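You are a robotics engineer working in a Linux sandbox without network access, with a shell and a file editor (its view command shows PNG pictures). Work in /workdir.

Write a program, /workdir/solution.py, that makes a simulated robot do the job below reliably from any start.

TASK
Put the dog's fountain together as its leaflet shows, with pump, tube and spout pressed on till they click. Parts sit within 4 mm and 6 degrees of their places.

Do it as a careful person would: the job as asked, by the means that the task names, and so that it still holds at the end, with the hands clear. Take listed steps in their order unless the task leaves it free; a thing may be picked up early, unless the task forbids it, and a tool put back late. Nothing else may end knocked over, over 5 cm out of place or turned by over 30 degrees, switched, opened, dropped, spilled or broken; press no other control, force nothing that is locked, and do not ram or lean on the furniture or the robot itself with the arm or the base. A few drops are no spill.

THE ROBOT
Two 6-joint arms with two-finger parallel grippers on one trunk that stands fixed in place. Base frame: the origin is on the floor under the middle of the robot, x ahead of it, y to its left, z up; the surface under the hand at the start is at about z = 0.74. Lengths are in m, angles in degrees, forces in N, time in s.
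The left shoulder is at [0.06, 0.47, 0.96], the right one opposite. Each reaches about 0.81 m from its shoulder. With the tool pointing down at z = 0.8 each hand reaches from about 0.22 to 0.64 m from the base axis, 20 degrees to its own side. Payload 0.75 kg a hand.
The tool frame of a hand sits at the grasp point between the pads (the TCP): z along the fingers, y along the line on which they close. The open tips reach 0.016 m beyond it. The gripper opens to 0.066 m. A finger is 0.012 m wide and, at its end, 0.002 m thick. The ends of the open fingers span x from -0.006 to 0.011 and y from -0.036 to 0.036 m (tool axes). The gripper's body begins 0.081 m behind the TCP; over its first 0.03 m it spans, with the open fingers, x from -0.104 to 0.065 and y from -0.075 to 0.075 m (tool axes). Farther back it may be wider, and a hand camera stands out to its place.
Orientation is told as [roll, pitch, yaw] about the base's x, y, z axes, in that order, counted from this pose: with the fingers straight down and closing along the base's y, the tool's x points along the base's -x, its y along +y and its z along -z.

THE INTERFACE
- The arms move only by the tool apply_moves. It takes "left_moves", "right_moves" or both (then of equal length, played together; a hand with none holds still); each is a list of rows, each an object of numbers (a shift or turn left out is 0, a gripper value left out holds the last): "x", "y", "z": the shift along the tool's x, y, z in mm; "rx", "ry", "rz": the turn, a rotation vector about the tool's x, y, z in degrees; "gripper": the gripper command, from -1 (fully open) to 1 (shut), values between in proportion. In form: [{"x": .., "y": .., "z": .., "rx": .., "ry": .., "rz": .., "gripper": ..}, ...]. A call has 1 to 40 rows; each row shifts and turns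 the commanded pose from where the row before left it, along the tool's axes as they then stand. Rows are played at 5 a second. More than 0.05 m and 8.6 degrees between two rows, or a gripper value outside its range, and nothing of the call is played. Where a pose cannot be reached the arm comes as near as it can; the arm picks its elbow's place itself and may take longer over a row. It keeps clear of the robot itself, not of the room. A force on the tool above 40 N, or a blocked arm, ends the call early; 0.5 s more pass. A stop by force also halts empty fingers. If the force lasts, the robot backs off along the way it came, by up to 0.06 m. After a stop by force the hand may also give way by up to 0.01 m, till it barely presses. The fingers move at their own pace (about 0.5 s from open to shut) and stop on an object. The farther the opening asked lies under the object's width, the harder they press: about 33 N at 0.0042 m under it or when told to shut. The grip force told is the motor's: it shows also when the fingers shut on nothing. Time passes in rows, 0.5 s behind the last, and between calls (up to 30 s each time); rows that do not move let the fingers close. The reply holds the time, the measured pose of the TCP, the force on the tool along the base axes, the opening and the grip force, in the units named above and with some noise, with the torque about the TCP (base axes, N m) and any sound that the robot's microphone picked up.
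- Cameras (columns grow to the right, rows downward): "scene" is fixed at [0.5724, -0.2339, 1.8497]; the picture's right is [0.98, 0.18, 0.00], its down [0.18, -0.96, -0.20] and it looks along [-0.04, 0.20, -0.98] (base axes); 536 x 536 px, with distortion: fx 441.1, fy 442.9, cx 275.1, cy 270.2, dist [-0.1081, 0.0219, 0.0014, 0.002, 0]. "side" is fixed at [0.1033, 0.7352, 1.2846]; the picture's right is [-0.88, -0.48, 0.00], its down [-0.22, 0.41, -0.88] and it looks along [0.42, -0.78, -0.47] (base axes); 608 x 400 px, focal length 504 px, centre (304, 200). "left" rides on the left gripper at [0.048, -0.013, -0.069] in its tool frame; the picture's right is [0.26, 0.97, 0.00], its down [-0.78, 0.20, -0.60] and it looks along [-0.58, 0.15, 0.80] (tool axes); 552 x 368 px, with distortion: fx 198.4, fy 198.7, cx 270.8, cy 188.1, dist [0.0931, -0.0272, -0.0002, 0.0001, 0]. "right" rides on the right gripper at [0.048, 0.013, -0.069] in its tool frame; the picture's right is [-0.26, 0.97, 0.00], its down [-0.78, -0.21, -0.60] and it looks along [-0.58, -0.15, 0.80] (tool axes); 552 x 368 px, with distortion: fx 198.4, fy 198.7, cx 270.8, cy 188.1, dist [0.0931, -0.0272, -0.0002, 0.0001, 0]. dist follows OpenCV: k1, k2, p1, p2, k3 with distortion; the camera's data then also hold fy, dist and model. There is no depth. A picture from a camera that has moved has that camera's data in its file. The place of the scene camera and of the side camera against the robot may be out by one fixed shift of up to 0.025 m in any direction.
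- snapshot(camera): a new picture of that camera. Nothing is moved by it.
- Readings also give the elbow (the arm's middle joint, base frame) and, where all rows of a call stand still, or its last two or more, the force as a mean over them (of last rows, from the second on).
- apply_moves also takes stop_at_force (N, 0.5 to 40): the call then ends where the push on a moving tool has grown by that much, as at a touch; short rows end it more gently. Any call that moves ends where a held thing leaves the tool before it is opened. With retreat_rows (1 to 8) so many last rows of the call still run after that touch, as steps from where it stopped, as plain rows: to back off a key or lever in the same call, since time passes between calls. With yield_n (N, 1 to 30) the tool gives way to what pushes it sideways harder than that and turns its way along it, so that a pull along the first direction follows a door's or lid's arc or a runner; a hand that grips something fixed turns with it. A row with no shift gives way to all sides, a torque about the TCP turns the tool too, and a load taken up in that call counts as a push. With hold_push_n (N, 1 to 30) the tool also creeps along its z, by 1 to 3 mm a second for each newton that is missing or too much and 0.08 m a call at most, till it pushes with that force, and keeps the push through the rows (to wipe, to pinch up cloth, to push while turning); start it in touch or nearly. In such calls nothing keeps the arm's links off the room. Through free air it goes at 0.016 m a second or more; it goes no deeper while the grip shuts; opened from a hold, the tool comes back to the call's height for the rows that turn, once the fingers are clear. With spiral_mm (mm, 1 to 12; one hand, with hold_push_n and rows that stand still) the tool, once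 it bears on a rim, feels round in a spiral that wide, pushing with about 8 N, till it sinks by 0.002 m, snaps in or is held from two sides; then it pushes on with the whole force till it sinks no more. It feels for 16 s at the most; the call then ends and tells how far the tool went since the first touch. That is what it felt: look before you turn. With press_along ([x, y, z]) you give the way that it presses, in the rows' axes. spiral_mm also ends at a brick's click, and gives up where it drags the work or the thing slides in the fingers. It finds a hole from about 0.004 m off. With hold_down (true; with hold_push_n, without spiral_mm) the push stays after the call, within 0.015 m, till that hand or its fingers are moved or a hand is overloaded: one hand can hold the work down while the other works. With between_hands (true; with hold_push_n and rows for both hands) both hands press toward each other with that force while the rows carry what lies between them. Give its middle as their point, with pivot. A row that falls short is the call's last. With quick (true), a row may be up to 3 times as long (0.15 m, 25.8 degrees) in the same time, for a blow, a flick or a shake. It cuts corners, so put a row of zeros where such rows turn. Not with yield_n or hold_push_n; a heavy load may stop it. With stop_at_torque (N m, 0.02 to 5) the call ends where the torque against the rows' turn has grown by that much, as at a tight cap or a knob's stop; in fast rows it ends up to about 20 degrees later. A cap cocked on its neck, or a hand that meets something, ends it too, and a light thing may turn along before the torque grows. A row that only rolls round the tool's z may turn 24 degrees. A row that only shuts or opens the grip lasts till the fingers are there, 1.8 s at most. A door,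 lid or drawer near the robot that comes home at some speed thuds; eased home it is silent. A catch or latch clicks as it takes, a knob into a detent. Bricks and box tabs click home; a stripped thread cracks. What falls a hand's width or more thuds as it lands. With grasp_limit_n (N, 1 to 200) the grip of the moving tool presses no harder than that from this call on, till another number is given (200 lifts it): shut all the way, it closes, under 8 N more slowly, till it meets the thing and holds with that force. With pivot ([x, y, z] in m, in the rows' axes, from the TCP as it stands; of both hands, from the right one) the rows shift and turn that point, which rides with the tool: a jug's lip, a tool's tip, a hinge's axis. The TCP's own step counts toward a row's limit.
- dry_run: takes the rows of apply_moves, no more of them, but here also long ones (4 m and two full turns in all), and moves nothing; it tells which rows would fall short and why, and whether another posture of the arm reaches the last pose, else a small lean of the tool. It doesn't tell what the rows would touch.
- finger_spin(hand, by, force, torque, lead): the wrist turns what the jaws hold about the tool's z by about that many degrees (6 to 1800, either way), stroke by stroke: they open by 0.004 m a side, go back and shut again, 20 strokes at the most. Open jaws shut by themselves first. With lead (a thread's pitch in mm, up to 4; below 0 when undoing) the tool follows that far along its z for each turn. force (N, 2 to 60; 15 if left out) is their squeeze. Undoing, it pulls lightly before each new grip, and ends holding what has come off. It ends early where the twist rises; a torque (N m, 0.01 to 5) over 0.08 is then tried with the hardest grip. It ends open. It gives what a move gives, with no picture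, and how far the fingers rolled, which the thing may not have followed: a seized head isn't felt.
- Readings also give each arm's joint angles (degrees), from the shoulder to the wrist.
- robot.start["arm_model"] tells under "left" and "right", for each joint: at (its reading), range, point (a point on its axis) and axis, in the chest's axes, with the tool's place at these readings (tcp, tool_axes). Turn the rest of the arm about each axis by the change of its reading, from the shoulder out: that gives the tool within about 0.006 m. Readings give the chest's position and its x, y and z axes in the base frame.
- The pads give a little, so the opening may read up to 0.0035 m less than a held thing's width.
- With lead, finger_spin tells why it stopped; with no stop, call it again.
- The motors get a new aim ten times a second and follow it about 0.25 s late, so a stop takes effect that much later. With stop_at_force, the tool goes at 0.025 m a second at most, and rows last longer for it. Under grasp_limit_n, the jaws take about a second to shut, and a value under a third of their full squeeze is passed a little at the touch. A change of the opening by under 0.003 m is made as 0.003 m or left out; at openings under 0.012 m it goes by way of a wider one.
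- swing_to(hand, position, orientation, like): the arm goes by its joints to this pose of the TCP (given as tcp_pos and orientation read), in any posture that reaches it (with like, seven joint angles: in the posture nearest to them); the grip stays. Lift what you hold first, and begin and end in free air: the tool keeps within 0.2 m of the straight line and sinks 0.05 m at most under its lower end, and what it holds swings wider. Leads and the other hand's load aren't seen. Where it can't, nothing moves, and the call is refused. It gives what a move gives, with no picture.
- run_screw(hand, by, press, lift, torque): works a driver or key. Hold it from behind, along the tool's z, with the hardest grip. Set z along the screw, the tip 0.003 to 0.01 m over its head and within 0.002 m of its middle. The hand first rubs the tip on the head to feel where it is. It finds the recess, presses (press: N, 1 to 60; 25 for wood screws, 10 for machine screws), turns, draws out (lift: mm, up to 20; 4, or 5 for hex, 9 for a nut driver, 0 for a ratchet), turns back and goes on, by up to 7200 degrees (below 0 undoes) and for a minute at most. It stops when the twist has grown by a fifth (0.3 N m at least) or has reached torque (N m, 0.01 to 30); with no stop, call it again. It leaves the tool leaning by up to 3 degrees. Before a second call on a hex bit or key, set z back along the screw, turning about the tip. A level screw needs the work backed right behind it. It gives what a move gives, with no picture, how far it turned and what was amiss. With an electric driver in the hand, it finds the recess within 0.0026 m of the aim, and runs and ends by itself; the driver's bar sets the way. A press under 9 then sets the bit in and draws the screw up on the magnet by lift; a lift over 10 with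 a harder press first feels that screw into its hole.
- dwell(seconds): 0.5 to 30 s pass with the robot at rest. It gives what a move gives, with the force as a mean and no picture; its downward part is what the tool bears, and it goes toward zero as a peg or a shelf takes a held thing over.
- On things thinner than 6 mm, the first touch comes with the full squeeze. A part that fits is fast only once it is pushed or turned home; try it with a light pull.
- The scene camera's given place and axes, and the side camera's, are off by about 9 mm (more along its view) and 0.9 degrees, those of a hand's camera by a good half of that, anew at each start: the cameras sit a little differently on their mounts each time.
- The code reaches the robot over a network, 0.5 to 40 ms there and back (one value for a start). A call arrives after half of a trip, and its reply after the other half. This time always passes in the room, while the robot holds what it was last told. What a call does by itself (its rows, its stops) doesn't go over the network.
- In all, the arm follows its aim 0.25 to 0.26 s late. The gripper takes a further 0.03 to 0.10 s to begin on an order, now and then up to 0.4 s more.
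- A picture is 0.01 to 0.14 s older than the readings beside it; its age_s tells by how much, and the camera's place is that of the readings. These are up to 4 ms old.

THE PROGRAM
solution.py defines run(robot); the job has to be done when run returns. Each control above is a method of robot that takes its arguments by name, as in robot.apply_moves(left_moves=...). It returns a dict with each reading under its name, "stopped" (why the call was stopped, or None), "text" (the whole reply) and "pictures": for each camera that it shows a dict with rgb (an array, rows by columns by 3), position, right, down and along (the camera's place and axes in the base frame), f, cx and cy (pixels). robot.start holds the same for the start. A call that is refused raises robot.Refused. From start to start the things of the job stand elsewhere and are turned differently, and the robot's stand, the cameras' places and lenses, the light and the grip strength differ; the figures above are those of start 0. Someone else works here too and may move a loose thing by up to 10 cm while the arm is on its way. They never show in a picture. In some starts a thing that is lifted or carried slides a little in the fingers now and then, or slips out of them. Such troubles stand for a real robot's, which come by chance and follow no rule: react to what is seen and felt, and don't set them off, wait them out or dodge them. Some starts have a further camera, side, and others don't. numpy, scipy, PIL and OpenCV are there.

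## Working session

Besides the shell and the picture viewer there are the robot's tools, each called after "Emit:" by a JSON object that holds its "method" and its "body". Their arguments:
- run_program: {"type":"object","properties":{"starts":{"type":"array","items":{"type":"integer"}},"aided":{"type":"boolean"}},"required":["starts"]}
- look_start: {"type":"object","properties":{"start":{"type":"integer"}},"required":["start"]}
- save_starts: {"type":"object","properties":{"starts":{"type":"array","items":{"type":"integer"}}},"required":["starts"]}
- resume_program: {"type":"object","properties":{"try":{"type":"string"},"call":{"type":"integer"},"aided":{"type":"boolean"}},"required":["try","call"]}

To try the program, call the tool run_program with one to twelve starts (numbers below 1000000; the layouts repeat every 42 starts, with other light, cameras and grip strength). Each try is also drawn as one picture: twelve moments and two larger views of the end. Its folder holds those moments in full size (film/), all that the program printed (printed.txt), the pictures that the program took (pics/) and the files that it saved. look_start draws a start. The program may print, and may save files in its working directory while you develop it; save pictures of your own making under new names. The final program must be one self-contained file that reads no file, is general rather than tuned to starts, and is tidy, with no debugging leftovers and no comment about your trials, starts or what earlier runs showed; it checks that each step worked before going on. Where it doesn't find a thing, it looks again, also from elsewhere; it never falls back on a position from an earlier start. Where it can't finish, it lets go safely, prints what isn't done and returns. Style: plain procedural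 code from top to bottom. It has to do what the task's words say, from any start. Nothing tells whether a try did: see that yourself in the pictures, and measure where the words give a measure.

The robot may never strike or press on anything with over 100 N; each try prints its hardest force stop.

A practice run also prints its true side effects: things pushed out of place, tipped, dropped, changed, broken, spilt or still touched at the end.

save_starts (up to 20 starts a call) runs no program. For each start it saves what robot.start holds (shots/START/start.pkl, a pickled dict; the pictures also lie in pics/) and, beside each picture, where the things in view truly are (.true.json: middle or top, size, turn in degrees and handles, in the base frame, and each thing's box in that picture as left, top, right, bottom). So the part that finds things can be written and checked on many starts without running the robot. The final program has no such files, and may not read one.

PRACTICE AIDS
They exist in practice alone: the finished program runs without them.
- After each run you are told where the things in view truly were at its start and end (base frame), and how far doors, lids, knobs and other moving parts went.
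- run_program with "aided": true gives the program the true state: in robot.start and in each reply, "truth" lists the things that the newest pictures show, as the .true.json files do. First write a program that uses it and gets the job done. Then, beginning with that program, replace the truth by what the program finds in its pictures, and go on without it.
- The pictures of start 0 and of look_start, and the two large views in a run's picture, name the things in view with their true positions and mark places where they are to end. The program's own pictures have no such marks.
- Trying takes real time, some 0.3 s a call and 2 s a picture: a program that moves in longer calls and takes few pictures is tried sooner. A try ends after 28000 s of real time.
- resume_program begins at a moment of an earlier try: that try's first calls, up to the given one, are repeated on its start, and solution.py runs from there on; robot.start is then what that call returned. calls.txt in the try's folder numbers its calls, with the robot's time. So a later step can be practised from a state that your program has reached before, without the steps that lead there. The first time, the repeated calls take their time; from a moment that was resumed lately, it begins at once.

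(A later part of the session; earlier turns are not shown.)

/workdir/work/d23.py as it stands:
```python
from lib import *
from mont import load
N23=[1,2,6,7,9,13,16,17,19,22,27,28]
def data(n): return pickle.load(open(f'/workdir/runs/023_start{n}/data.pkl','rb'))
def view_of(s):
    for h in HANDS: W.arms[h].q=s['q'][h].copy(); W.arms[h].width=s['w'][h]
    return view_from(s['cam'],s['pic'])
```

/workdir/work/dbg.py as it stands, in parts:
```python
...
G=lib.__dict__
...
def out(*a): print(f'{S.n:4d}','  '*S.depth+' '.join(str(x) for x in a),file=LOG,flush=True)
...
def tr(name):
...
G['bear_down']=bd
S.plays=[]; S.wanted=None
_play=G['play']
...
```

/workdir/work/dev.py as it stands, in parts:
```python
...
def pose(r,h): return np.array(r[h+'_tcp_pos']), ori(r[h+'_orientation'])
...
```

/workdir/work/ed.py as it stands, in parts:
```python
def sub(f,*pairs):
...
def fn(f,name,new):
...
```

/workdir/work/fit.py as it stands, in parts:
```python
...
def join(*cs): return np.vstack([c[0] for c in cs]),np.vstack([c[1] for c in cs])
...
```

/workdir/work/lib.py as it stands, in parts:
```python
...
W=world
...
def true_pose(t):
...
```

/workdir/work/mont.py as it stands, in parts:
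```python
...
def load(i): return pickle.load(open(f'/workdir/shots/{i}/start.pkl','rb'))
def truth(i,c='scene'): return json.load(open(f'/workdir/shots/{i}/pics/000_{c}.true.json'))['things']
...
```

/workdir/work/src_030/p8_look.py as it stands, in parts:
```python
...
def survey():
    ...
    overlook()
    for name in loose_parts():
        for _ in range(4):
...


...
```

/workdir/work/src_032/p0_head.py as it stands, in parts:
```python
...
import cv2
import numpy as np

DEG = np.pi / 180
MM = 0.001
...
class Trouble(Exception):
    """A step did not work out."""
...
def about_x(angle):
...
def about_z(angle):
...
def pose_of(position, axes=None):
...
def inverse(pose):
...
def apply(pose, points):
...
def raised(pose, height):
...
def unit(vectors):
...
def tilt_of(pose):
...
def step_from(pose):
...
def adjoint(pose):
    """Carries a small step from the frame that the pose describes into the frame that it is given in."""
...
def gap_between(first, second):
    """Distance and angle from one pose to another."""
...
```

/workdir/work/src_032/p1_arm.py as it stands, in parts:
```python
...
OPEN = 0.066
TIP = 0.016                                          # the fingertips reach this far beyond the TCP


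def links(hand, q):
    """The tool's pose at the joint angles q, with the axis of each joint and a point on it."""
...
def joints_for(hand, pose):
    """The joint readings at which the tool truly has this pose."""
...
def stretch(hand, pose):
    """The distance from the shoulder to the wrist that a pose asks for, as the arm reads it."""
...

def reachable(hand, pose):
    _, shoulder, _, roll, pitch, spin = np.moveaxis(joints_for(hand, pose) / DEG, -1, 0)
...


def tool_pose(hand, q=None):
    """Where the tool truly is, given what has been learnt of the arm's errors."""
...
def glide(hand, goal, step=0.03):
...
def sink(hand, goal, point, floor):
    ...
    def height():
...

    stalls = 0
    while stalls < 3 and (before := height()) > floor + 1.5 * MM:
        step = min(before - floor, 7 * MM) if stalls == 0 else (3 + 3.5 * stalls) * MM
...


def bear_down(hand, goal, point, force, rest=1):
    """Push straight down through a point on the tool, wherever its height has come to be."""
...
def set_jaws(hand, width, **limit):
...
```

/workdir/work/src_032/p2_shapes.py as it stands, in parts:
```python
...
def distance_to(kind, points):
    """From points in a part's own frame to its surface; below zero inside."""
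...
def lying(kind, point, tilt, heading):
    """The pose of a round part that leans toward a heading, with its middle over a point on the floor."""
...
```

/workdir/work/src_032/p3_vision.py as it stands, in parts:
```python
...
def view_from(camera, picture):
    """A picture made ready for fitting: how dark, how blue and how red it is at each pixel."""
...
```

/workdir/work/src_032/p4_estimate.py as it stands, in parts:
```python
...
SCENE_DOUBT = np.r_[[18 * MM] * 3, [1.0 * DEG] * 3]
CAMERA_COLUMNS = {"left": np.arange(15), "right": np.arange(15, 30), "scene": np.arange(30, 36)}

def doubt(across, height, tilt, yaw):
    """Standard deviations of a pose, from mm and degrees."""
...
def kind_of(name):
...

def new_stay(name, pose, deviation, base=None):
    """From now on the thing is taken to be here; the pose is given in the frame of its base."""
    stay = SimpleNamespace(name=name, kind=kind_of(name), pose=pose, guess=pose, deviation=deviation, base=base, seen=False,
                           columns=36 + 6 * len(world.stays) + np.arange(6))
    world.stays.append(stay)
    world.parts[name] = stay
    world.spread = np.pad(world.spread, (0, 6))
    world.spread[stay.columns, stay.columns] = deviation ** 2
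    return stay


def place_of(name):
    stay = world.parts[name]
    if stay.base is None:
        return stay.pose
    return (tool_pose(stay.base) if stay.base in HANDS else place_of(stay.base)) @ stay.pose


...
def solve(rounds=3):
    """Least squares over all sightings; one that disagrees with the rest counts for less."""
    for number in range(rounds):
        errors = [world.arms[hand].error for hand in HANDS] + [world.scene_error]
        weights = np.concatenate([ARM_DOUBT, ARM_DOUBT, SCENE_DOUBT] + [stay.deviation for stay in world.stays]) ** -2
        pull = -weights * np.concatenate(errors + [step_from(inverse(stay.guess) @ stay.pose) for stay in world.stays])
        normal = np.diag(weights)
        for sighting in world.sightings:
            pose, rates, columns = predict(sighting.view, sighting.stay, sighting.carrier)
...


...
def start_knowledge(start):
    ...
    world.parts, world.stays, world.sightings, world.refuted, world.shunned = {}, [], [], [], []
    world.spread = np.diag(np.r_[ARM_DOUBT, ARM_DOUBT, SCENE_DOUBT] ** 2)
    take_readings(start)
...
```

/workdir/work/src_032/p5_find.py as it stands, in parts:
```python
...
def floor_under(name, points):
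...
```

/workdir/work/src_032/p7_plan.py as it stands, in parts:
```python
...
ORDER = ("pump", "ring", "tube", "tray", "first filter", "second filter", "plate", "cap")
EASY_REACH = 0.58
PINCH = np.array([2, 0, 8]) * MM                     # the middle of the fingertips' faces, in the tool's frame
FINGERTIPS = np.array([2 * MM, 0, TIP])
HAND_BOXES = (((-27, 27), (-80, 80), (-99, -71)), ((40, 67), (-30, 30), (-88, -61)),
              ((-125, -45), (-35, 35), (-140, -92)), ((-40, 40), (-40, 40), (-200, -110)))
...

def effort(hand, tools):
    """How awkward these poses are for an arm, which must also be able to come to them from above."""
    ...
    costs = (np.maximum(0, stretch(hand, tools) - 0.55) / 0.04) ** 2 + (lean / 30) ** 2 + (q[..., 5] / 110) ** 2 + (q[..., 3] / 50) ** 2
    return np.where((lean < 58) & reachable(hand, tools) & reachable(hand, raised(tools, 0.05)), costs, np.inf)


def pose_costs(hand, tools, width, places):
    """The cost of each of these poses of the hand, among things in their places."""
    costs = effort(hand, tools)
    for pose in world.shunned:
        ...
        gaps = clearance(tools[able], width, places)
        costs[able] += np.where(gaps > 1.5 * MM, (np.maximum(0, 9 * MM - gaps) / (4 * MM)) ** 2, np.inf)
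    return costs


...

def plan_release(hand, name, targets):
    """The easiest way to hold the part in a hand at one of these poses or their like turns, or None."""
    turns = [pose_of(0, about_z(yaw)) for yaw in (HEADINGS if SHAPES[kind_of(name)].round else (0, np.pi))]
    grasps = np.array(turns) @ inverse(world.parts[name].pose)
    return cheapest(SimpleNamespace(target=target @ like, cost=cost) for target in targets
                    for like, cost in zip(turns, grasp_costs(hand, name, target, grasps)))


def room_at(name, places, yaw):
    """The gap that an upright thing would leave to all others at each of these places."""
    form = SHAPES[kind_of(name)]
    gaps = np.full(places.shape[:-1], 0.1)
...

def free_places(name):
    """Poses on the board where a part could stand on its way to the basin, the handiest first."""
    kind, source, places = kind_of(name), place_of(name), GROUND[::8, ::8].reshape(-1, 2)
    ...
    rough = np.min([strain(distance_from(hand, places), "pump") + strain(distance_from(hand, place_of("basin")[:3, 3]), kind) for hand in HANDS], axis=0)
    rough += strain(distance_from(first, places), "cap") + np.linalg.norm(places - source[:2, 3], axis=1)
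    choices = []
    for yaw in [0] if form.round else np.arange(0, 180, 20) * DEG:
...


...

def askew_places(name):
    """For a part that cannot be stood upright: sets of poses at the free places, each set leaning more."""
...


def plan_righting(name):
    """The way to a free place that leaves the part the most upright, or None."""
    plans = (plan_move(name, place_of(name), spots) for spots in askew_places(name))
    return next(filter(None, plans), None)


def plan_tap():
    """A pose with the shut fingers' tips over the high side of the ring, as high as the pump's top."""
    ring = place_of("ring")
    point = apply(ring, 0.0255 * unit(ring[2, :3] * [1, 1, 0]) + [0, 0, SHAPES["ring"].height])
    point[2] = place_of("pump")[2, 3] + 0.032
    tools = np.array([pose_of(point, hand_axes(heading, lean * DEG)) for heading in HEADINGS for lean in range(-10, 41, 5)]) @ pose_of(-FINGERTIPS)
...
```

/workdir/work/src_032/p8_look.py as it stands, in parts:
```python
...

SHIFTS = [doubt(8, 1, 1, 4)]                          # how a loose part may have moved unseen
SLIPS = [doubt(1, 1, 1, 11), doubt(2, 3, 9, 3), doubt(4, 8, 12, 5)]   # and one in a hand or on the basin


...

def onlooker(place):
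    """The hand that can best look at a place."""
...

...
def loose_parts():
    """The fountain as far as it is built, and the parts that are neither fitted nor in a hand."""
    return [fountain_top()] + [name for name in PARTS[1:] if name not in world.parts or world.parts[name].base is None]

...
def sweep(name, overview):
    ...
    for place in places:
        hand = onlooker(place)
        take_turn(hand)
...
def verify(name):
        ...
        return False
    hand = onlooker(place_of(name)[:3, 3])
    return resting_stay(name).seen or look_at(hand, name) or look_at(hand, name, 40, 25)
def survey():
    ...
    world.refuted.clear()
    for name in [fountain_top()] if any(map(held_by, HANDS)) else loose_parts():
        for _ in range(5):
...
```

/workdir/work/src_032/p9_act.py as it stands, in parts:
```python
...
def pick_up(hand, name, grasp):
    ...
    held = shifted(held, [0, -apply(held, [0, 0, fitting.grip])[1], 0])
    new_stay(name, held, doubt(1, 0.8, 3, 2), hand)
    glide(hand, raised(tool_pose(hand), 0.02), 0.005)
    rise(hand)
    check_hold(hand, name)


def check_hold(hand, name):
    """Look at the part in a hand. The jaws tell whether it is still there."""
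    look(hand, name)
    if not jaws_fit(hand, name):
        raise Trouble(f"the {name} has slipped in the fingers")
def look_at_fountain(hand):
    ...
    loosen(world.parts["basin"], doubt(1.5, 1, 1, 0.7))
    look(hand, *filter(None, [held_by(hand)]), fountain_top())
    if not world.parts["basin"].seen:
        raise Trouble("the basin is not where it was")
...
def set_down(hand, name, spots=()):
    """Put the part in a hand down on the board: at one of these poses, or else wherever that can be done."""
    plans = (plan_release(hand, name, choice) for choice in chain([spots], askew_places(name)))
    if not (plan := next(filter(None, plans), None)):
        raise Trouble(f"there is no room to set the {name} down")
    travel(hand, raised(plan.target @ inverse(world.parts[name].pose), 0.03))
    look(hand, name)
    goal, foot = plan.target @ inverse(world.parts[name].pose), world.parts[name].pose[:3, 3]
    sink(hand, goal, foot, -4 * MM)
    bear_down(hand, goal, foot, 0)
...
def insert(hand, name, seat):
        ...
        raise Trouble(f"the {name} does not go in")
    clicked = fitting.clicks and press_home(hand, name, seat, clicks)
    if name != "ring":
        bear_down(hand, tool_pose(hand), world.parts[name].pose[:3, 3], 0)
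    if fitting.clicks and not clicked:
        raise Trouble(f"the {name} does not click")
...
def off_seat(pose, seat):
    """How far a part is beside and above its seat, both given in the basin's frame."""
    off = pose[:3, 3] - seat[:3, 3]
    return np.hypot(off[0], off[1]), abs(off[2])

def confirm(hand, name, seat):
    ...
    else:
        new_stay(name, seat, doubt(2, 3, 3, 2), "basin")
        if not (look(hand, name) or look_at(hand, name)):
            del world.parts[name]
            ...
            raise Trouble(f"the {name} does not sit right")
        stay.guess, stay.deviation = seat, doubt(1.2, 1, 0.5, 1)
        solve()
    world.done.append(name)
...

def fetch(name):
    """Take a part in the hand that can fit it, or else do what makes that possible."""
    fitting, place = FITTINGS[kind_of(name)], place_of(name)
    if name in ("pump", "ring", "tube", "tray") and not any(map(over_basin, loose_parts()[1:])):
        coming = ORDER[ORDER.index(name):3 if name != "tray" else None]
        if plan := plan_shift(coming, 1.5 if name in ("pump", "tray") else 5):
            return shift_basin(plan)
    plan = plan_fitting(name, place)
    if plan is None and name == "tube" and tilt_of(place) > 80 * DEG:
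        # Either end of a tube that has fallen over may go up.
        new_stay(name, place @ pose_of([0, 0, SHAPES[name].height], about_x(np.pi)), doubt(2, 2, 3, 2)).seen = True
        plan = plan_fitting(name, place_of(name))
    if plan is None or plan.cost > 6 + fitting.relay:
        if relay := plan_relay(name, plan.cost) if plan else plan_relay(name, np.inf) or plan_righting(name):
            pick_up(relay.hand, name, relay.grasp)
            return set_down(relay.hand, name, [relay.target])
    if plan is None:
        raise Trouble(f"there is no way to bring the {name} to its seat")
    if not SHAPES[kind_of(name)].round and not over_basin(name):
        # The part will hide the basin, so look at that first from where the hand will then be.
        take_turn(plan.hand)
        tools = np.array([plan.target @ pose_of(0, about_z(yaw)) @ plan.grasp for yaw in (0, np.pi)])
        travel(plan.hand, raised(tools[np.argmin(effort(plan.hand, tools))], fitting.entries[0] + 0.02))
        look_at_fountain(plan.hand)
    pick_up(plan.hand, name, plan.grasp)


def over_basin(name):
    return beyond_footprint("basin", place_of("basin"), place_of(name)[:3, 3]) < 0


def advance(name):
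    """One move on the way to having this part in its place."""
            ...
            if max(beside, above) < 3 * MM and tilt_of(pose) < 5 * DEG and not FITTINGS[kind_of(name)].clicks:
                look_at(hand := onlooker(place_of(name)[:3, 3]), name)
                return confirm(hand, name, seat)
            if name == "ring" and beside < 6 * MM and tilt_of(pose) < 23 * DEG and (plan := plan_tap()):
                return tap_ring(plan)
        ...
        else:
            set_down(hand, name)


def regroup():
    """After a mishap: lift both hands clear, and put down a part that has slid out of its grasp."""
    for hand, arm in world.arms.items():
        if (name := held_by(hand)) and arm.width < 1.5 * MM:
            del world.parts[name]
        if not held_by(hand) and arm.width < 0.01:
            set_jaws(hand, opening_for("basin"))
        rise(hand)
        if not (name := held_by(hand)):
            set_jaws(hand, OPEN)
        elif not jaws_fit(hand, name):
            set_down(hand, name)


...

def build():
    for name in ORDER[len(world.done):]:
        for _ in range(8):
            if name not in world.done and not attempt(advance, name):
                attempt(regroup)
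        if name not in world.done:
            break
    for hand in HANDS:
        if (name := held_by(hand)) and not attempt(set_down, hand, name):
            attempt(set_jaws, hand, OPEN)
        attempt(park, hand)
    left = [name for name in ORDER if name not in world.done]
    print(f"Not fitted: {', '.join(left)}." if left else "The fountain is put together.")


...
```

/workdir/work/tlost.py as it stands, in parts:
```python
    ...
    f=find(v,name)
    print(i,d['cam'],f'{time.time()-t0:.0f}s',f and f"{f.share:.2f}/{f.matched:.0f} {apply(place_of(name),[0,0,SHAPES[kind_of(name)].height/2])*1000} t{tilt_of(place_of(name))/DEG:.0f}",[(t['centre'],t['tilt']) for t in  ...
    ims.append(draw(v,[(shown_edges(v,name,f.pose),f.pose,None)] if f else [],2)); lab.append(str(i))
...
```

```bash
cd /workdir/work; cat > e.py <<'EOF'
from ed import *
# --- slack at release
fn('p1','reachable','''
def reachable(hand, pose, slack=0.0):
    _, shoulder, _, roll, pitch, spin = np.moveaxis(joints_for(hand, pose) / DEG, -1, 0)
    length = stretch(hand, pose)
    beyond = np.max([shoulder - 77.5, abs(roll) - 80, 14 - pitch, pitch - 120, abs(spin) - 160], axis=0)
    return (0.24 - slack < length) & (length < REACH + slack) & (beyond < 500 * slack)
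''')
sub('p1','''    stalls = 0
    while stalls < 3 and (before := height()) > floor + 1.5 * MM:''','''    stalls = 0
    while (before := height()) > floor + 1.5 * MM and stalls < (3 if before > 2 * MM else 1):''')
sub('p7','''def effort(hand, tools):''','''def effort(hand, tools, slack=0.0):''',
'''    return np.where((lean < 58) & reachable(hand, tools) & reachable(hand, raised(tools, 0.05)), costs, np.inf)''',
'''    able = (lean < 58 + 1000 * slack) & reachable(hand, tools, slack) & reachable(hand, raised(tools, 0.05), slack)
    return np.where(able, costs, np.inf)''',
'''def pose_costs(hand, tools, width, places):
    """The cost of each of these poses of the hand, among things in their places."""
    costs = effort(hand, tools)''','''def pose_costs(hand, tools, width, places, slack=0.0):
    """The cost of each of these poses of the hand, among things in their places. Slack eases the margins."""
    costs = effort(hand, tools, slack)''',
'''np.where(gaps > 1.5 * MM, (np''','''np.where(gaps > 1.5 * MM - slack / 2, (np''')
fn('p7','plan_release','''
def plan_release(hand, name, targets):
    """The easiest way to hold the part in a hand at one of these poses or their like turns, or None."""
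    turns = np.array([pose_of(0, about_z(yaw)) for yaw in (HEADINGS if SHAPES[kind_of(name)].round else (0, np.pi))])
    places, plans = layout(name, place_of(name)), []
    del places[name]
    for target in targets:
        costs = pose_costs(hand, target @ turns @ inverse(world.parts[name].pose), opening_for(name), places, 6 * MM)
        plans.append(SimpleNamespace(target=target @ turns[np.argmin(costs)], cost=costs.min()))
    return cheapest(plans)
''')
# --- priors about the pinch
fn('p4','new_stay','''
def new_stay(name, pose, deviation, base=None):
    """From now on the thing is taken to be here; the pose is given in the frame of its base.

    The deviations are along the thing's own axes; in a hand they are those of the point between the
    fingertips: across the jaws, along them and upward."""
    frame = np.eye(6)
    if base in HANDS:
        up = unit(tool_pose(base)[2, :3] * [1, 0, 1])
        frame = adjoint(inverse(pose_of(PINCH, np.array([np.cross([0, 1, 0], up), [0, 1, 0], up]).T)) @ pose)
    stay = SimpleNamespace(name=name, kind=kind_of(name), pose=pose, guess=pose, base=base, seen=False,
                           weight=frame.T @ np.diag(deviation ** -2) @ frame, columns=len(world.spread) + np.arange(6))
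    world.stays.append(stay)
    world.parts[name] = stay
    world.spread = block_diag(world.spread, np.linalg.inv(stay.weight))
    return stay
''')
sub('p4','''        weights = np.concatenate([ARM_DOUBT, ARM_DOUBT, SCENE_DOUBT] + [stay.deviation for stay in world.stays]) ** -2
        pull = -weights * np.concatenate(errors + [step_from(inverse(stay.guess) @ stay.pose) for stay in world.stays])
        normal = np.diag(weights)
''','''        normal = block_diag(np.diag(FIRST_DOUBT ** -2), *[stay.weight for stay in world.stays])
        pull = -normal @ np.concatenate(errors + [step_from(inverse(stay.guess) @ stay.pose) for stay in world.stays])
''','''    for number in range(rounds):''','''    for _ in range(rounds):''',
'''CAMERA_COLUMNS =''','''FIRST_DOUBT = np.r_[ARM_DOUBT, ARM_DOUBT, SCENE_DOUBT]
CAMERA_COLUMNS =''','''np.diag(np.r_[ARM_DOUBT, ARM_DOUBT, SCENE_DOUBT] ** 2)''','''np.diag(FIRST_DOUBT ** 2)''')
sub('p0','''import numpy as np
''','''import numpy as np
from scipy.linalg import block_diag
''')
sub('p7','''PINCH = np.array([2, 0, 8]) * MM                     # the middle of the fingertips' faces, in the tool's frame
FINGERTIPS = np.array([2 * MM, 0, TIP])
''','')
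sub('p1','''TIP = 0.016                                          # the fingertips reach this far beyond the TCP
''','''TIP = 0.016                                          # the fingertips reach this far beyond the TCP
FINGERTIPS = np.array([2 * MM, 0, TIP])
PINCH = np.array([2, 0, 8]) * MM                     # the middle of the fingertips' faces, in the tool's frame
''')
# --- looking
fn('p8','onlooker','''
def nearest_hand(place):
    return min(HANDS, key=lambda hand: distance_from(hand, place))
''')
sub('p8','''hand = onlooker(place)''','''hand = nearest_hand(place)''','''hand = onlooker(place_of''','''hand = nearest_hand(place_of''',
'''    for name in [fountain_top()] if any(map(held_by, HANDS)) else loose_parts():''','''    for name in loose_parts():''',
'''SHIFTS = [doubt(8, 1, 1, 4)]                          # how a loose part may have moved unseen
SLIPS = [doubt(1, 1, 1, 11), doubt(2, 3, 9, 3), doubt(4, 8, 12, 5)]   # and one in a hand or on the basin
''','''# How a part may have moved since it was last seen: if loose; if in a hand or on the basin; at any time in a hand.
SHIFTS = [doubt(8, 1, 1, 4)]
SLIPS = [doubt(1, 1, 1, 11), doubt(1, 3, 9, 3), doubt(1, 9, 3, 3), doubt(4, 8, 12, 5)]
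CREEP = np.r_[np.array([0.25, 0.15, 2.5]) * MM, np.array([0.5, 1.5, 1.5]) * DEG]
''','''    """The fountain as far as it is built, and the parts that are neither fitted nor in a hand."""
    return [fountain_top()] + [name for name in PARTS[1:] if name not in world.parts or world.parts[name].base is None]''',
'''    """The fountain as far as it is built, and the parts that are not yet fitted."""
    return [fountain_top()] + [name for name in PARTS[1:] if name not in world.done]''')
sub('p9','''hand := onlooker(''','''hand := nearest_hand(''',
'''    new_stay(name, held, doubt(1, 0.8, 3, 2), hand)
    glide(hand, raised(tool_pose(hand), 0.02), 0.005)
    rise(hand)
    check_hold(hand, name)
''','''    world.source = place_of(name)
    new_stay(name, held, CREEP, hand)
    glide(hand, raised(tool_pose(hand), 0.02), 0.005)
    rise(hand)
    check_hold(hand, name, np.r_[np.array([0.6, 0.4, 2.5]) * MM, np.array([1.5, 3, 3]) * DEG])
''',
'''def check_hold(hand, name):
    """Look at the part in a hand. The jaws tell whether it is still there."""
    look(hand, name)
''','''def check_hold(hand, name, deviation=CREEP):
    """Look at the part in a hand. The jaws tell whether it is still there."""
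    loosen(world.parts[name], deviation)
    look(hand, name)
''',
'''    look(hand, *filter(None, [held_by(hand)]), fountain_top())
''','''    if name := held_by(hand):
        loosen(world.parts[name], CREEP)
    look(hand, *filter(None, [name]), fountain_top())
''',
'''chain([spots], askew_places(name)))''','''chain([spots], askew_places(name), [[world.source]]))''',
'''    travel(hand, raised(plan.target @ inverse(world.parts[name].pose), 0.03))
    look(hand, name)
''','''    travel(hand, raised(plan.target @ inverse(world.parts[name].pose), 0.03))
    loosen(world.parts[name], CREEP)
    look(hand, name)
''',
'''    clicked = fitting.clicks and press_home(hand, name, seat, clicks)
    if name != "ring":
        bear_down(hand, tool_pose(hand), world.parts[name].pose[:3, 3], 0)
''','''    clicked = fitting.clicks and press_home(hand, name, seat, clicks)
    if name != "ring":
        bear_down(hand, tool_pose(hand) if fitting.clicks else aim(name, seat), world.parts[name].pose[:3, 3], 0)
''',
'''        new_stay(name, seat, doubt(2, 3, 3, 2), "basin")
''','''        loosen(world.parts["basin"], doubt(2, 1, 1, 1))
        new_stay(name, seat, doubt(2, 3, 3, 2), "basin")
''',
'''        stay.guess, stay.deviation = seat, doubt(1.2, 1, 0.5, 1)
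''','''        stay.guess, stay.weight = seat, np.diag(doubt(1.2, 1, 0.5, 1) ** -2)
''',
'''    off = pose[:3, 3] - seat[:3, 3]
''','''    off = apply(pose, [0, 0, 0.01]) - apply(seat, [0, 0, 0.01])
''',
'''beside < 6 * MM and tilt_of(pose) < 23 * DEG''','''beside < 7 * MM and tilt_of(pose) < 30 * DEG''',
'''        else:
            set_down(hand, name)


def regroup''','''        else:
            world.shunned.append(world.source @ inverse(world.parts[name].pose))
            set_down(hand, name)


def regroup''')
fn('p9','regroup','''
def regroup():
    """After a mishap: put down what a hand still holds, and lift both hands clear."""
    for hand, arm in world.arms.items():
        if (name := held_by(hand)) and arm.width < 1.5 * MM:
            del world.parts[name]
        if name := held_by(hand):
            set_down(hand, name)
        elif arm.width < 0.01:
            set_jaws(hand, opening_for("basin"))
        rise(hand)
        set_jaws(hand, OPEN)
''')
fn('p9','build','''
def build():
    for name in ORDER[len(world.done):]:
        for _ in range(10):
            if name not in world.done and not attempt(advance, name) and not any(attempt(regroup) for _ in range(3)):
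                break
        if name not in world.done:
            break
    for hand in HANDS:
        attempt(set_jaws, hand, OPEN)
        attempt(park, hand)
    left = [name for name in ORDER if name not in world.done]
    print(f"Not fitted: {', '.join(left)}." if left else "The fountain is put together.")
''')
sub('dbg.py','''S.plays=[];''','''_sj=G['set_jaws']
def sj(h,w,**k):
    _sj(h,w,**k)
    if held_by(h)=='ring' and w>0: out('jaws',round(W.arms[h].width*1000,1),tr('ring'))
G['set_jaws']=sj
S.plays=[];''')
EOF
python3 e.py; python3 -c "import lib"; sed -n '/^def advance/,/^def regroup/p' src/p9*; python3 - <<'EOF'
import sys; sys.path.insert(0,'/workdir/work')
from mont import truth
for t in truth(7): print(t['name'],t['centre'],t['yaw'],t['tilt'])
EOF
```

```text
def advance(name):
    """One move on the way to having this part in its place."""
    if "peg" not in world.parts:
        get_bearings()
    survey()
    if world.parts[name].base is None:
        pose = inverse(place_of("basin")) @ place_of(name)
        for seat in free_seats(name):
            beside, above = off_seat(pose, seat)
            if max(beside, above) < 3 * MM and tilt_of(pose) < 5 * DEG and not FITTINGS[kind_of(name)].clicks:
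                look_at(hand := nearest_hand(place_of(name)[:3, 3]), name)
                return confirm(hand, name, seat)
            if name == "ring" and beside < 7 * MM and tilt_of(pose) < 30 * DEG and (plan := plan_tap()):
                return tap_ring(plan)
        fetch(name)
    if (hand := world.parts[name].base) in HANDS:
        if plan := plan_release(hand, name, [place_of("basin") @ seat for seat in free_seats(name)]):
            insert(hand, name, inverse(place_of("basin")) @ plan.target)
        else:
            world.shunned.append(world.source @ inverse(world.parts[name].pose))
            set_down(hand, name)


def regroup():
fountain basin [0.513, -0.176, 0.787] 84.0 0
foam ring [0.321, -0.015, 0.76] -96.0 20
filter tray [0.583, 0.215, 0.762] -94.0 0
carbon filter [0.414, 0.271, 0.757] -28.0 0
carbon filter [0.417, 0.034, 0.757] -36.0 0
drinking plate [0.525, -0.451, 0.762] 89.0 0
water pump [0.38, 0.112, 0.77] 21.0 0
riser tube [0.376, -0.219, 0.788] -94.0 0
spout cap [0.369, -0.115, 0.763] -98.0 0
beige work board [0.483, -0.142, 0.749] -94.0 0
```

View /workdir/shots/7/pics/000_scene.png

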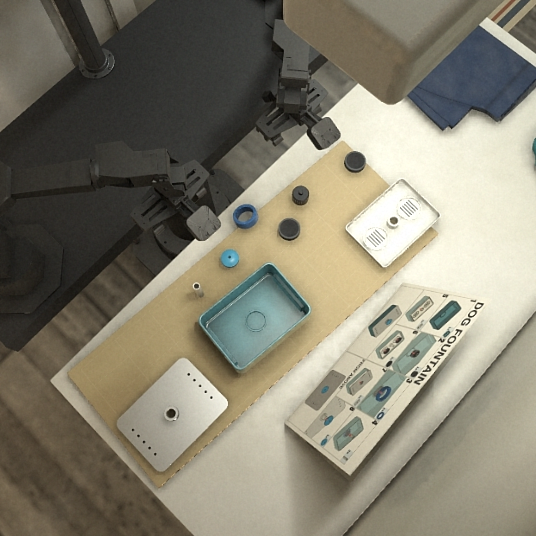

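```bash
cd /workdir/work; cat > e.py <<'EOF'
from ed import *
sub('p7','''def free_places(name):
    """Poses on the board where a part could stand on its way to the basin, the handiest first."""''',
'''def free_places(name, aside=False):
    """Poses on the board where a part could stand on its way to the basin, or out of the way; the handiest first."""''',
'''    rough += strain(distance_from(first, places), "cap") + np.linalg.norm(places - source[:2, 3], axis=1)
''','''    if aside:
        rough = np.where(np.linalg.norm(places - MIDDLE, axis=1) < 0.22, np.inf, 0)
    rough += strain(distance_from(first, places), "cap") + np.linalg.norm(places - source[:2, 3], axis=1)
''','''EASY_REACH = 0.58
''','''EASY_REACH = 0.58
MIDDLE = np.array([0.42, 0])                         # of the ground that both hands reach
''','''def askew_places(name):''','''def plan_clearing():
    """A small part that takes up the ground between the arms, and a way to put it aside; else two Nones."""
    away = {name: np.linalg.norm(place_of(name)[:2, 3] - MIDDLE) for name in ORDER
            if name not in world.done and SHAPES[kind_of(name)].round and name != "tube"}
    for name in sorted(away, key=away.get):
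        if away[name] < 0.2 and (plan := plan_move(name, place_of(name), free_places(name, aside=True))):
            return name, plan
    return None, None


def askew_places(name):''')
fn('p9','fetch','''
def fetch(name):
    """Take a part in the hand that can fit it, or else do what makes that possible."""
    fitting, place = FITTINGS[kind_of(name)], place_of(name)
    if name in ("pump", "ring", "tube", "tray") and not any(map(over_basin, loose_parts()[1:])):
        coming = ORDER[ORDER.index(name):3 if name != "tray" else None]
        if plan := plan_shift(coming, 1.5 if name in ("pump", "tray") else 5):
            return shift_basin(plan)
    plan = plan_fitting(name, place)
    if plan is None and name == "tube" and tilt_of(place) > 80 * DEG:
        # Either end of a tube that has fallen over may go up.
        new_stay(name, place @ pose_of([0, 0, SHAPES[name].height], about_x(np.pi)), doubt(2, 2, 3, 2)).seen = True
        plan = plan_fitting(name, place_of(name))
    if plan is None or plan.cost > 6 + fitting.relay:
        moved, relay = name, plan_relay(name, plan.cost if plan else np.inf)
        if not (plan or relay) and tilt_of(place) > 10 * DEG:
            relay = plan_righting(name)
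        if not (plan or relay):
            moved, relay = plan_clearing()
        if relay:
            pick_up(relay.hand, moved, relay.grasp)
            return set_down(relay.hand, moved, [relay.target])
    if plan is None:
        raise Trouble(f"there is no way to bring the {name} to its seat")
    if not SHAPES[kind_of(name)].round and not over_basin(name):
        # The part will hide the basin, so look at that first from where the hand will then be.
        take_turn(plan.hand)
        tools = np.array([plan.target @ pose_of(0, about_z(yaw)) @ plan.grasp for yaw in (0, np.pi)])
        travel(plan.hand, raised(tools[np.argmin(effort(plan.hand, tools))], fitting.entries[0] + 0.02))
        look_at_fountain(plan.hand)
    pick_up(plan.hand, name, plan.grasp)
''')
fn('p9','advance','''
def advance(name):
    """One move on the way to having this part in its place."""
    if "peg" not in world.parts:
        get_bearings()
    survey()
    pose = inverse(place_of("basin")) @ place_of(name)
    for seat in free_seats(name):
        beside, above = off_seat(pose, seat)
        if max(beside, above) < 3 * MM and tilt_of(pose) < 5 * DEG and not FITTINGS[kind_of(name)].clicks:
            look_at(hand := nearest_hand(place_of(name)[:3, 3]), name)
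            return confirm(hand, name, seat)
        if name == "ring" and beside < 7 * MM and tilt_of(pose) < 30 * DEG and (plan := plan_tap()):
            return tap_ring(plan)
    fetch(name)
    if (hand := world.parts[name].base) in HANDS:
        if plan := plan_release(hand, name, [place_of("basin") @ seat for seat in free_seats(name)]):
            return insert(hand, name, inverse(place_of("basin")) @ plan.target)
        world.shunned.append(world.source @ inverse(world.parts[name].pose))
        raise Trouble(f"the {name} cannot be fitted as it is held")
''')
EOF
python3 e.py; cat > tplan.py <<'EOF'
# offline: runs the real fetch() with the robot's actions replaced by teleports
from d23 import *
import lib
from mont import truth
G=lib.__dict__
def setup(n):
    s=load(n); start_knowledge(s); k2=0
    T=[true_pose(t) for t in truth(n)]
    v=view_from('scene',s['pictures']['scene']); find_board(v)
    for k,P in T:
        if k and k!='board':
            if k=='filter': k=('first filter','second filter')[k2]; k2+=1
            new_stay(k,P,doubt(1,1,1,1))
    missing=[p for p in PARTS if p not in W.parts]
    for m in missing: new_stay(m,pose_of([.34,{'ring':-.2,'cap':-.28,'tube':-.12,'pump':.1}.get(m,.2),.75]),doubt(1,1,1,1))
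    new_stay('peg',place_of('tube'),doubt(1,1,1,1))
    return missing
def lean_of(g): return np.arctan2(-g[2,0],-g[2,2])/DEG
X=SimpleNamespace(txt='')
def cm(P): return (P[:2,3]*100).round().astype(int).tolist()
def shift(p): X.txt+=f" >{p.hand[0]}{cm(p.target)}r{gap_between(p.target,place_of('basin'))[1]/DEG:.0f}"; W.parts['basin'].pose=p.target
def pick(h,n,g): X.got=(h,n,g)
def down(h,n,s): X.txt+=f' REL:{n[:2]}{h[0]}{lean_of(X.got[2]):.0f}{cm(s[0])}t{tilt_of(s[0])/DEG:.0f}'; W.parts[n].pose=s[0]; X.got=None
G.update(shift_basin=shift,pick_up=pick,set_down=down,take_turn=lambda h:0,travel=lambda *a:0,look_at_fountain=lambda h:0)
def do(name):
    for i in range(10):
        X.got=None
        try: fetch(name)
        except Trouble: break
        if X.got:
            p=plan_fitting(name,place_of(name)); X.txt+=f' {name[:2]}:{p.hand[0]}{lean_of(p.grasp):.0f}/{p.cost:.0f}'
            new_stay(name,inverse(place_of("basin"))@p.target,doubt(1,1,1,1),"basin"); W.done.append(name); return True
    X.txt+=f' {name[:2]}:FAIL'; new_stay(name,FITTINGS[kind_of(name)].seats[0],doubt(1,1,1,1),'basin'); W.done.append(name)
if __name__=='__main__':
  for n in eval(sys.argv[1]):
    t0=time.time(); m=setup(n); X.txt=f'{n}{"?" if m else ""} B{cm(place_of("basin"))}'
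    for name in ORDER: do(name)
    print(X.txt,f'{time.time()-t0:.0f}s',flush=True)
EOF
cat > tfall.py <<'EOF'
# offline: can a fallen part be planned back into its seat?
from tplan import *
rng=np.random.default_rng(int(sys.argv[3]) if len(sys.argv)>3 else 0)
name=sys.argv[1]; kind=kind_of(name)
for n,tilt in eval(sys.argv[2]):
    setup(n); X.txt=''
    for o in ORDER[:ORDER.index(name)]: do(o)
    src=place_of(name)[:3,3].copy(); B=place_of('basin'); base=dict(W.parts); done=list(W.done); bp=B.copy()
    for trial in range(3):
        W.parts=dict(base); W.done=list(done); W.parts['basin'].pose=bp
        for _ in range(200):
            s=rng.uniform(0,1); p=src*(1-s)+s*B[:3,3]+np.r_[rng.normal(0,.025,2),0]; p[2]=floor_under(name,p[None,:2])[0]
            P=lying(kind,p,tilt*DEG,rng.uniform(0,6.28)); pts=apply(P,SHAPES[kind].hull*[1,1,.96]+[0,0,.0005])+[0,0,.002]
            if all(distance_to(kind_of(o),apply(inverse(place_of(o)),np.linspace(pts,pts.mean(0),4))).min()>0 for o in W.parts if o not in(name,'board')): break
        new_stay(name,P,doubt(1,1,1,1)); t0=time.time(); X.txt=f'{n} t{tilt} {cm(P)} {"IN" if over_basin(name) else ""}'; do(name); print(X.txt,f'{time.time()-t0:.0f}s',flush=True)
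EOF
export OMP_NUM_THREADS=1 OPENBLAS_NUM_THREADS=1; python3 tplan.py "[7,2,6,15]" > o1.txt 2>&1 & timeout 550 python3 tfall.py tube "[(0,90),(5,90),(9,90),(13,90)]" > o2.txt 2>&1; wait; cat o1.txt o2.txt
```

```text
7 B[51, -18] pu:r25/3 ri:r-0/3 tu:r-0/0 REL:sel-0[47, 23]t0 >r[43, 2]r45 tr:l5/2 fi:l-0/2 se:l20/5 pl:r15/6 ca:r20/1 11s
2 B[64, -20] >r[59, -22]r0 pu:r5/0 ri:r5/3 tu:r10/0 REL:trl25[44, -4]t0 tr:r5/2 fi:r30/7 REL:sel5[43, -1]t0 se:r5/3 pl:r5/4 ca:r10/0 11s
6 B[60, -22] pu:r10/0 ri:r10/3 tu:r10/0 tr:r35/6 fi:r5/4 se:r20/5 pl:r10/5 ca:r10/1 5s
15 B[55, 11] pu:l10/1 ri:l10/3 tu:l15/1 >l[40, 5]r45 tr:l-0/1 fi:l-0/2 se:l5/3 pl:r15/6 ca:r15/1 7s
0 t90 [50, -16] IN REL:sel-0[38, 22]t0 tu:FAIL 6s
0 t90 [42, -16] IN REL:tur-110[34, -3]t60 tu:r35/3 4s
0 t90 [43, -16] IN tu:FAIL 3s
5 t90 [32, 2] IN REL:car10[36, -22]t0 REL:sel-0[30, 18]t0 tu:FAIL 14s
5 t90 [37, -12]  tu:FAIL 4s
5 t90 [36, 8] IN tu:FAIL 3s
9 t90 [42, -13]  >r[44, -3]r0 REL:tur55[47, -44]t0 tu:r10/0 5s
9 t90 [35, -18]  REL:tur-85[33, -8]t30 tu:r15/1 6s
9 t90 [33, -17]  REL:tur-70[34, -8]t15 tu:r10/0 5s
13 t90 [43, 2]  REL:car-0[39, -28]t0 REL:sel-0[43, 41]t0 tu:FAIL 10s
13 t90 [35, -5]  tu:r50/9 1s
13 t90 [49, 1]  tu:FAIL 3s
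```

```bash
cd /workdir/work; cat > e.py <<'EOF'
from ed import *
fn('p7','askew_places','''
def askew_places(name):
    """Sets of poses at the free places: upright, then leaning ever more. A tube that does not stand, lies."""
    kind, spots = kind_of(name), free_places(name)
    yield spots
    for tilt in () if not SHAPES[kind].round else (90,) if kind == "tube" else (15, 30, 45, 60, 75):
        yield [lying(kind, spot[:3, 3], tilt * DEG, heading) for spot in spots[:3] for heading in HEADINGS[::3]]
''')
fn('p7','plan_righting','''
def plan_righting(name):
    """The way to a free place that leaves a fallen part the most upright, or ready to be stood up; else None."""
    for spots in askew_places(name):
        if name == "tube":
            onward = [plan_move(name, spot, [pose_of([*spot[:2, 3], BOARD_TOP])]) for spot in spots]
            spots = [spot for spot, plan in zip(spots, onward) if plan and plan.cost < cheapest(onward).cost + 3]
        if plan := plan_move(name, place_of(name), spots):
            return plan
    return None
''')
sub('p9','''    if plan is None and name == "tube" and tilt_of(place) > 80 * DEG:
        # Either end of a tube that has fallen over may go up.
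        new_stay(name, place @ pose_of([0, 0, SHAPES[name].height], about_x(np.pi)), doubt(2, 2, 3, 2)).seen = True
        plan = plan_fitting(name, place_of(name))
    if plan is None or plan.cost > 6 + fitting.relay:
        moved, relay = name, plan_relay(name, plan.cost if plan else np.inf)
        if not (plan or relay) and tilt_of(place) > 10 * DEG:
            relay = plan_righting(name)
        if not (plan or relay):
            moved, relay = plan_clearing()
        if relay:
            pick_up(relay.hand, moved, relay.grasp)
            return set_down(relay.hand, moved, [relay.target])
''','''    moved, relay = name, None
    if tilt_of(place) > (35 if plan else 10) * DEG:
        relay = plan_righting(name)
    elif plan is None or plan.cost > 6 + fitting.relay:
        relay = plan_relay(name, plan.cost if plan else np.inf)
        if not (plan or relay):
            moved, relay = plan_clearing()
    if relay:
        pick_up(relay.hand, moved, relay.grasp)
        return set_down(relay.hand, moved, [relay.target])
''')
EOF
python3 e.py; export OMP_NUM_THREADS=1 OPENBLAS_NUM_THREADS=1; (timeout 280 python3 tfall.py cap "[(22,53),(5,180),(9,53)]"; timeout 280 python3 tfall.py pump "[(0,90),(5,145)]" ) > o1.txt 2>&1 & timeout 550 python3 tfall.py tube "[(0,90),(5,90),(9,90),(13,90)]" > o2.txt 2>&1; wait; cat o1.txt o2.txt
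```

```text
22 t53 [36, -18]  REL:car-35[44, -31]t0 ca:r5/0 2s
22 t53 [34, -16]  REL:car40[52, -17]t0 ca:r5/0 2s
22 t53 [35, -17]  REL:car50[47, -26]t0 ca:r5/0 2s
5 t180 [40, -2] IN ca:FAIL 4s
5 t180 [47, -7]  ca:FAIL 3s
5 t180 [43, -1] IN ca:FAIL 3s
9 t53 [31, -14]  REL:car50[44, -22]t0 ca:r10/0 2s
9 t53 [35, -14]  REL:car-40[35, -25]t0 ca:r10/0 3s
9 t53 [40, -13]  REL:car15[49, -20]t0 ca:r10/0 2s
0 t90 [54, 1] IN pu:FAIL 1s
0 t90 [43, -3]  >r[53, -13]r30 REL:pul85[38, 2]t30 pu:r-15/2 6s
0 t90 [44, 4]  >r[50, -12]r0 REL:pul55[36, 6]t0 pu:r10/1 4s
5 t145 [45, 18]  >l[36, 3]r0 REL:pul115[44, 38]t60 REL:pul-45[43, 38]t0 pu:l-0/0 9s
5 t145 [37, 35]  >l[36, 3]r0 REL:pul-95[31, 38]t45 REL:pul-40[30, 38]t0 pu:l-0/0 9s
5 t145 [43, 25]  >l[36, 3]r0 REL:pul-110[44, 38]t60 REL:pul-45[43, 38]t0 pu:l-0/0 10s
0 t90 [50, -16] IN tu:FAIL 11s
0 t90 [42, -16] IN REL:tur75[35, -25]t90 REL:tur-55[35, -39]t0 tu:r5/0 15s
0 t90 [43, -16] IN tu:FAIL 12s
5 t90 [32, 2] IN tu:FAIL 10s
5 t90 [37, -12]  tu:FAIL 12s
5 t90 [36, 8] IN tu:FAIL 10s
9 t90 [42, -13]  >r[44, -3]r0 REL:tur55[47, -44]t0 tu:r10/0 4s
9 t90 [35, -18]  REL:tur95[33, -7]t90 REL:tul-55[36, 1]t0 tu:r10/0 18s
9 t90 [33, -17]  REL:tur90[31, -31]t90 REL:tur55[39, -41]t0 tu:r10/0 17s
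13 t90 [43, 2]  tu:FAIL 13s
13 t90 [35, -5]  REL:tur-55[31, -4]t0 tu:l10/0 5s
13 t90 [49, 1]  tu:FAIL 13s
```

```bash
cd /workdir; cat solution.py; ls work work/src runs | head -150; wc -l work/src/*.py
```

```text
import sys; sys.path.insert(0,'/workdir/work')
from dbg import run
runs:
003_start22
004_start0
005_start0
006_start11
006_start3
007_start10
007_start11
008_start10
009_start10
009_start11
010_start10
011_start10
012_start10
012_start11
012_start12
013_start11
014_start11
015_start11
016_start11
017_start11
018_start11
019_start11
020_start11
021_start11
022_start11
023_start1
023_start13
023_start16
023_start17
023_start19
023_start2
023_start22
023_start27
023_start28
023_start6
023_start7
023_start9
024_start10
024_start5
025_start10
025_start11
025_start5
026_start10
026_start5
027_start13
027_start5
028_start1
028_start11
028_start12
028_start3
028_start5
028_start8
029_start1
029_start11
029_start5
030_start1
030_start11
030_start2
030_start3
030_start5
030_start8
031_start0
031_start3
031_start4
031_start8
032_start10
032_start12
032_start13
032_start14
032_start15
032_start16
032_start22
032_start4
032_start6
032_start9

work:
__pycache__
a.png
b.png
basin.pkl
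brief.py
cal_007_start10.pkl
cal_007_start11.pkl
calfit.py
d23.py
dbg.py
dev.py
e.py
ed.py
exp.py
fit.py
full_exp.py
geo.py
held.py
hook_ring.py
lib.py
list.txt
m0.png
m12.png
m18.png
m24.png
m6.png
mont.py
o1.txt
o2.txt
plate.pkl
plot.py
poses1.pkl
relerr.py
rep.py
sheet.py
show.py
src
src_030
src_032
stats.py
t.py
tboot.py
tfall.py
tfind.py
tlost.py
tplan.py
tray.pkl

work/src:
p0_head.py
p1_arm.py
p2_shapes.py
p3_vision.py
p4_estimate.py
p5_find.py
p6_travel.py
p7_plan.py
p8_look.py
p9_act.py
  123 work/src/p0_head.py
  260 work/src/p1_arm.py
  168 work/src/p2_shapes.py
  147 work/src/p3_vision.py
  172 work/src/p4_estimate.py
  154 work/src/p5_find.py
   62 work/src/p6_travel.py
  271 work/src/p7_plan.py
  157 work/src/p8_look.py
  314 work/src/p9_act.py
 1828 total
```

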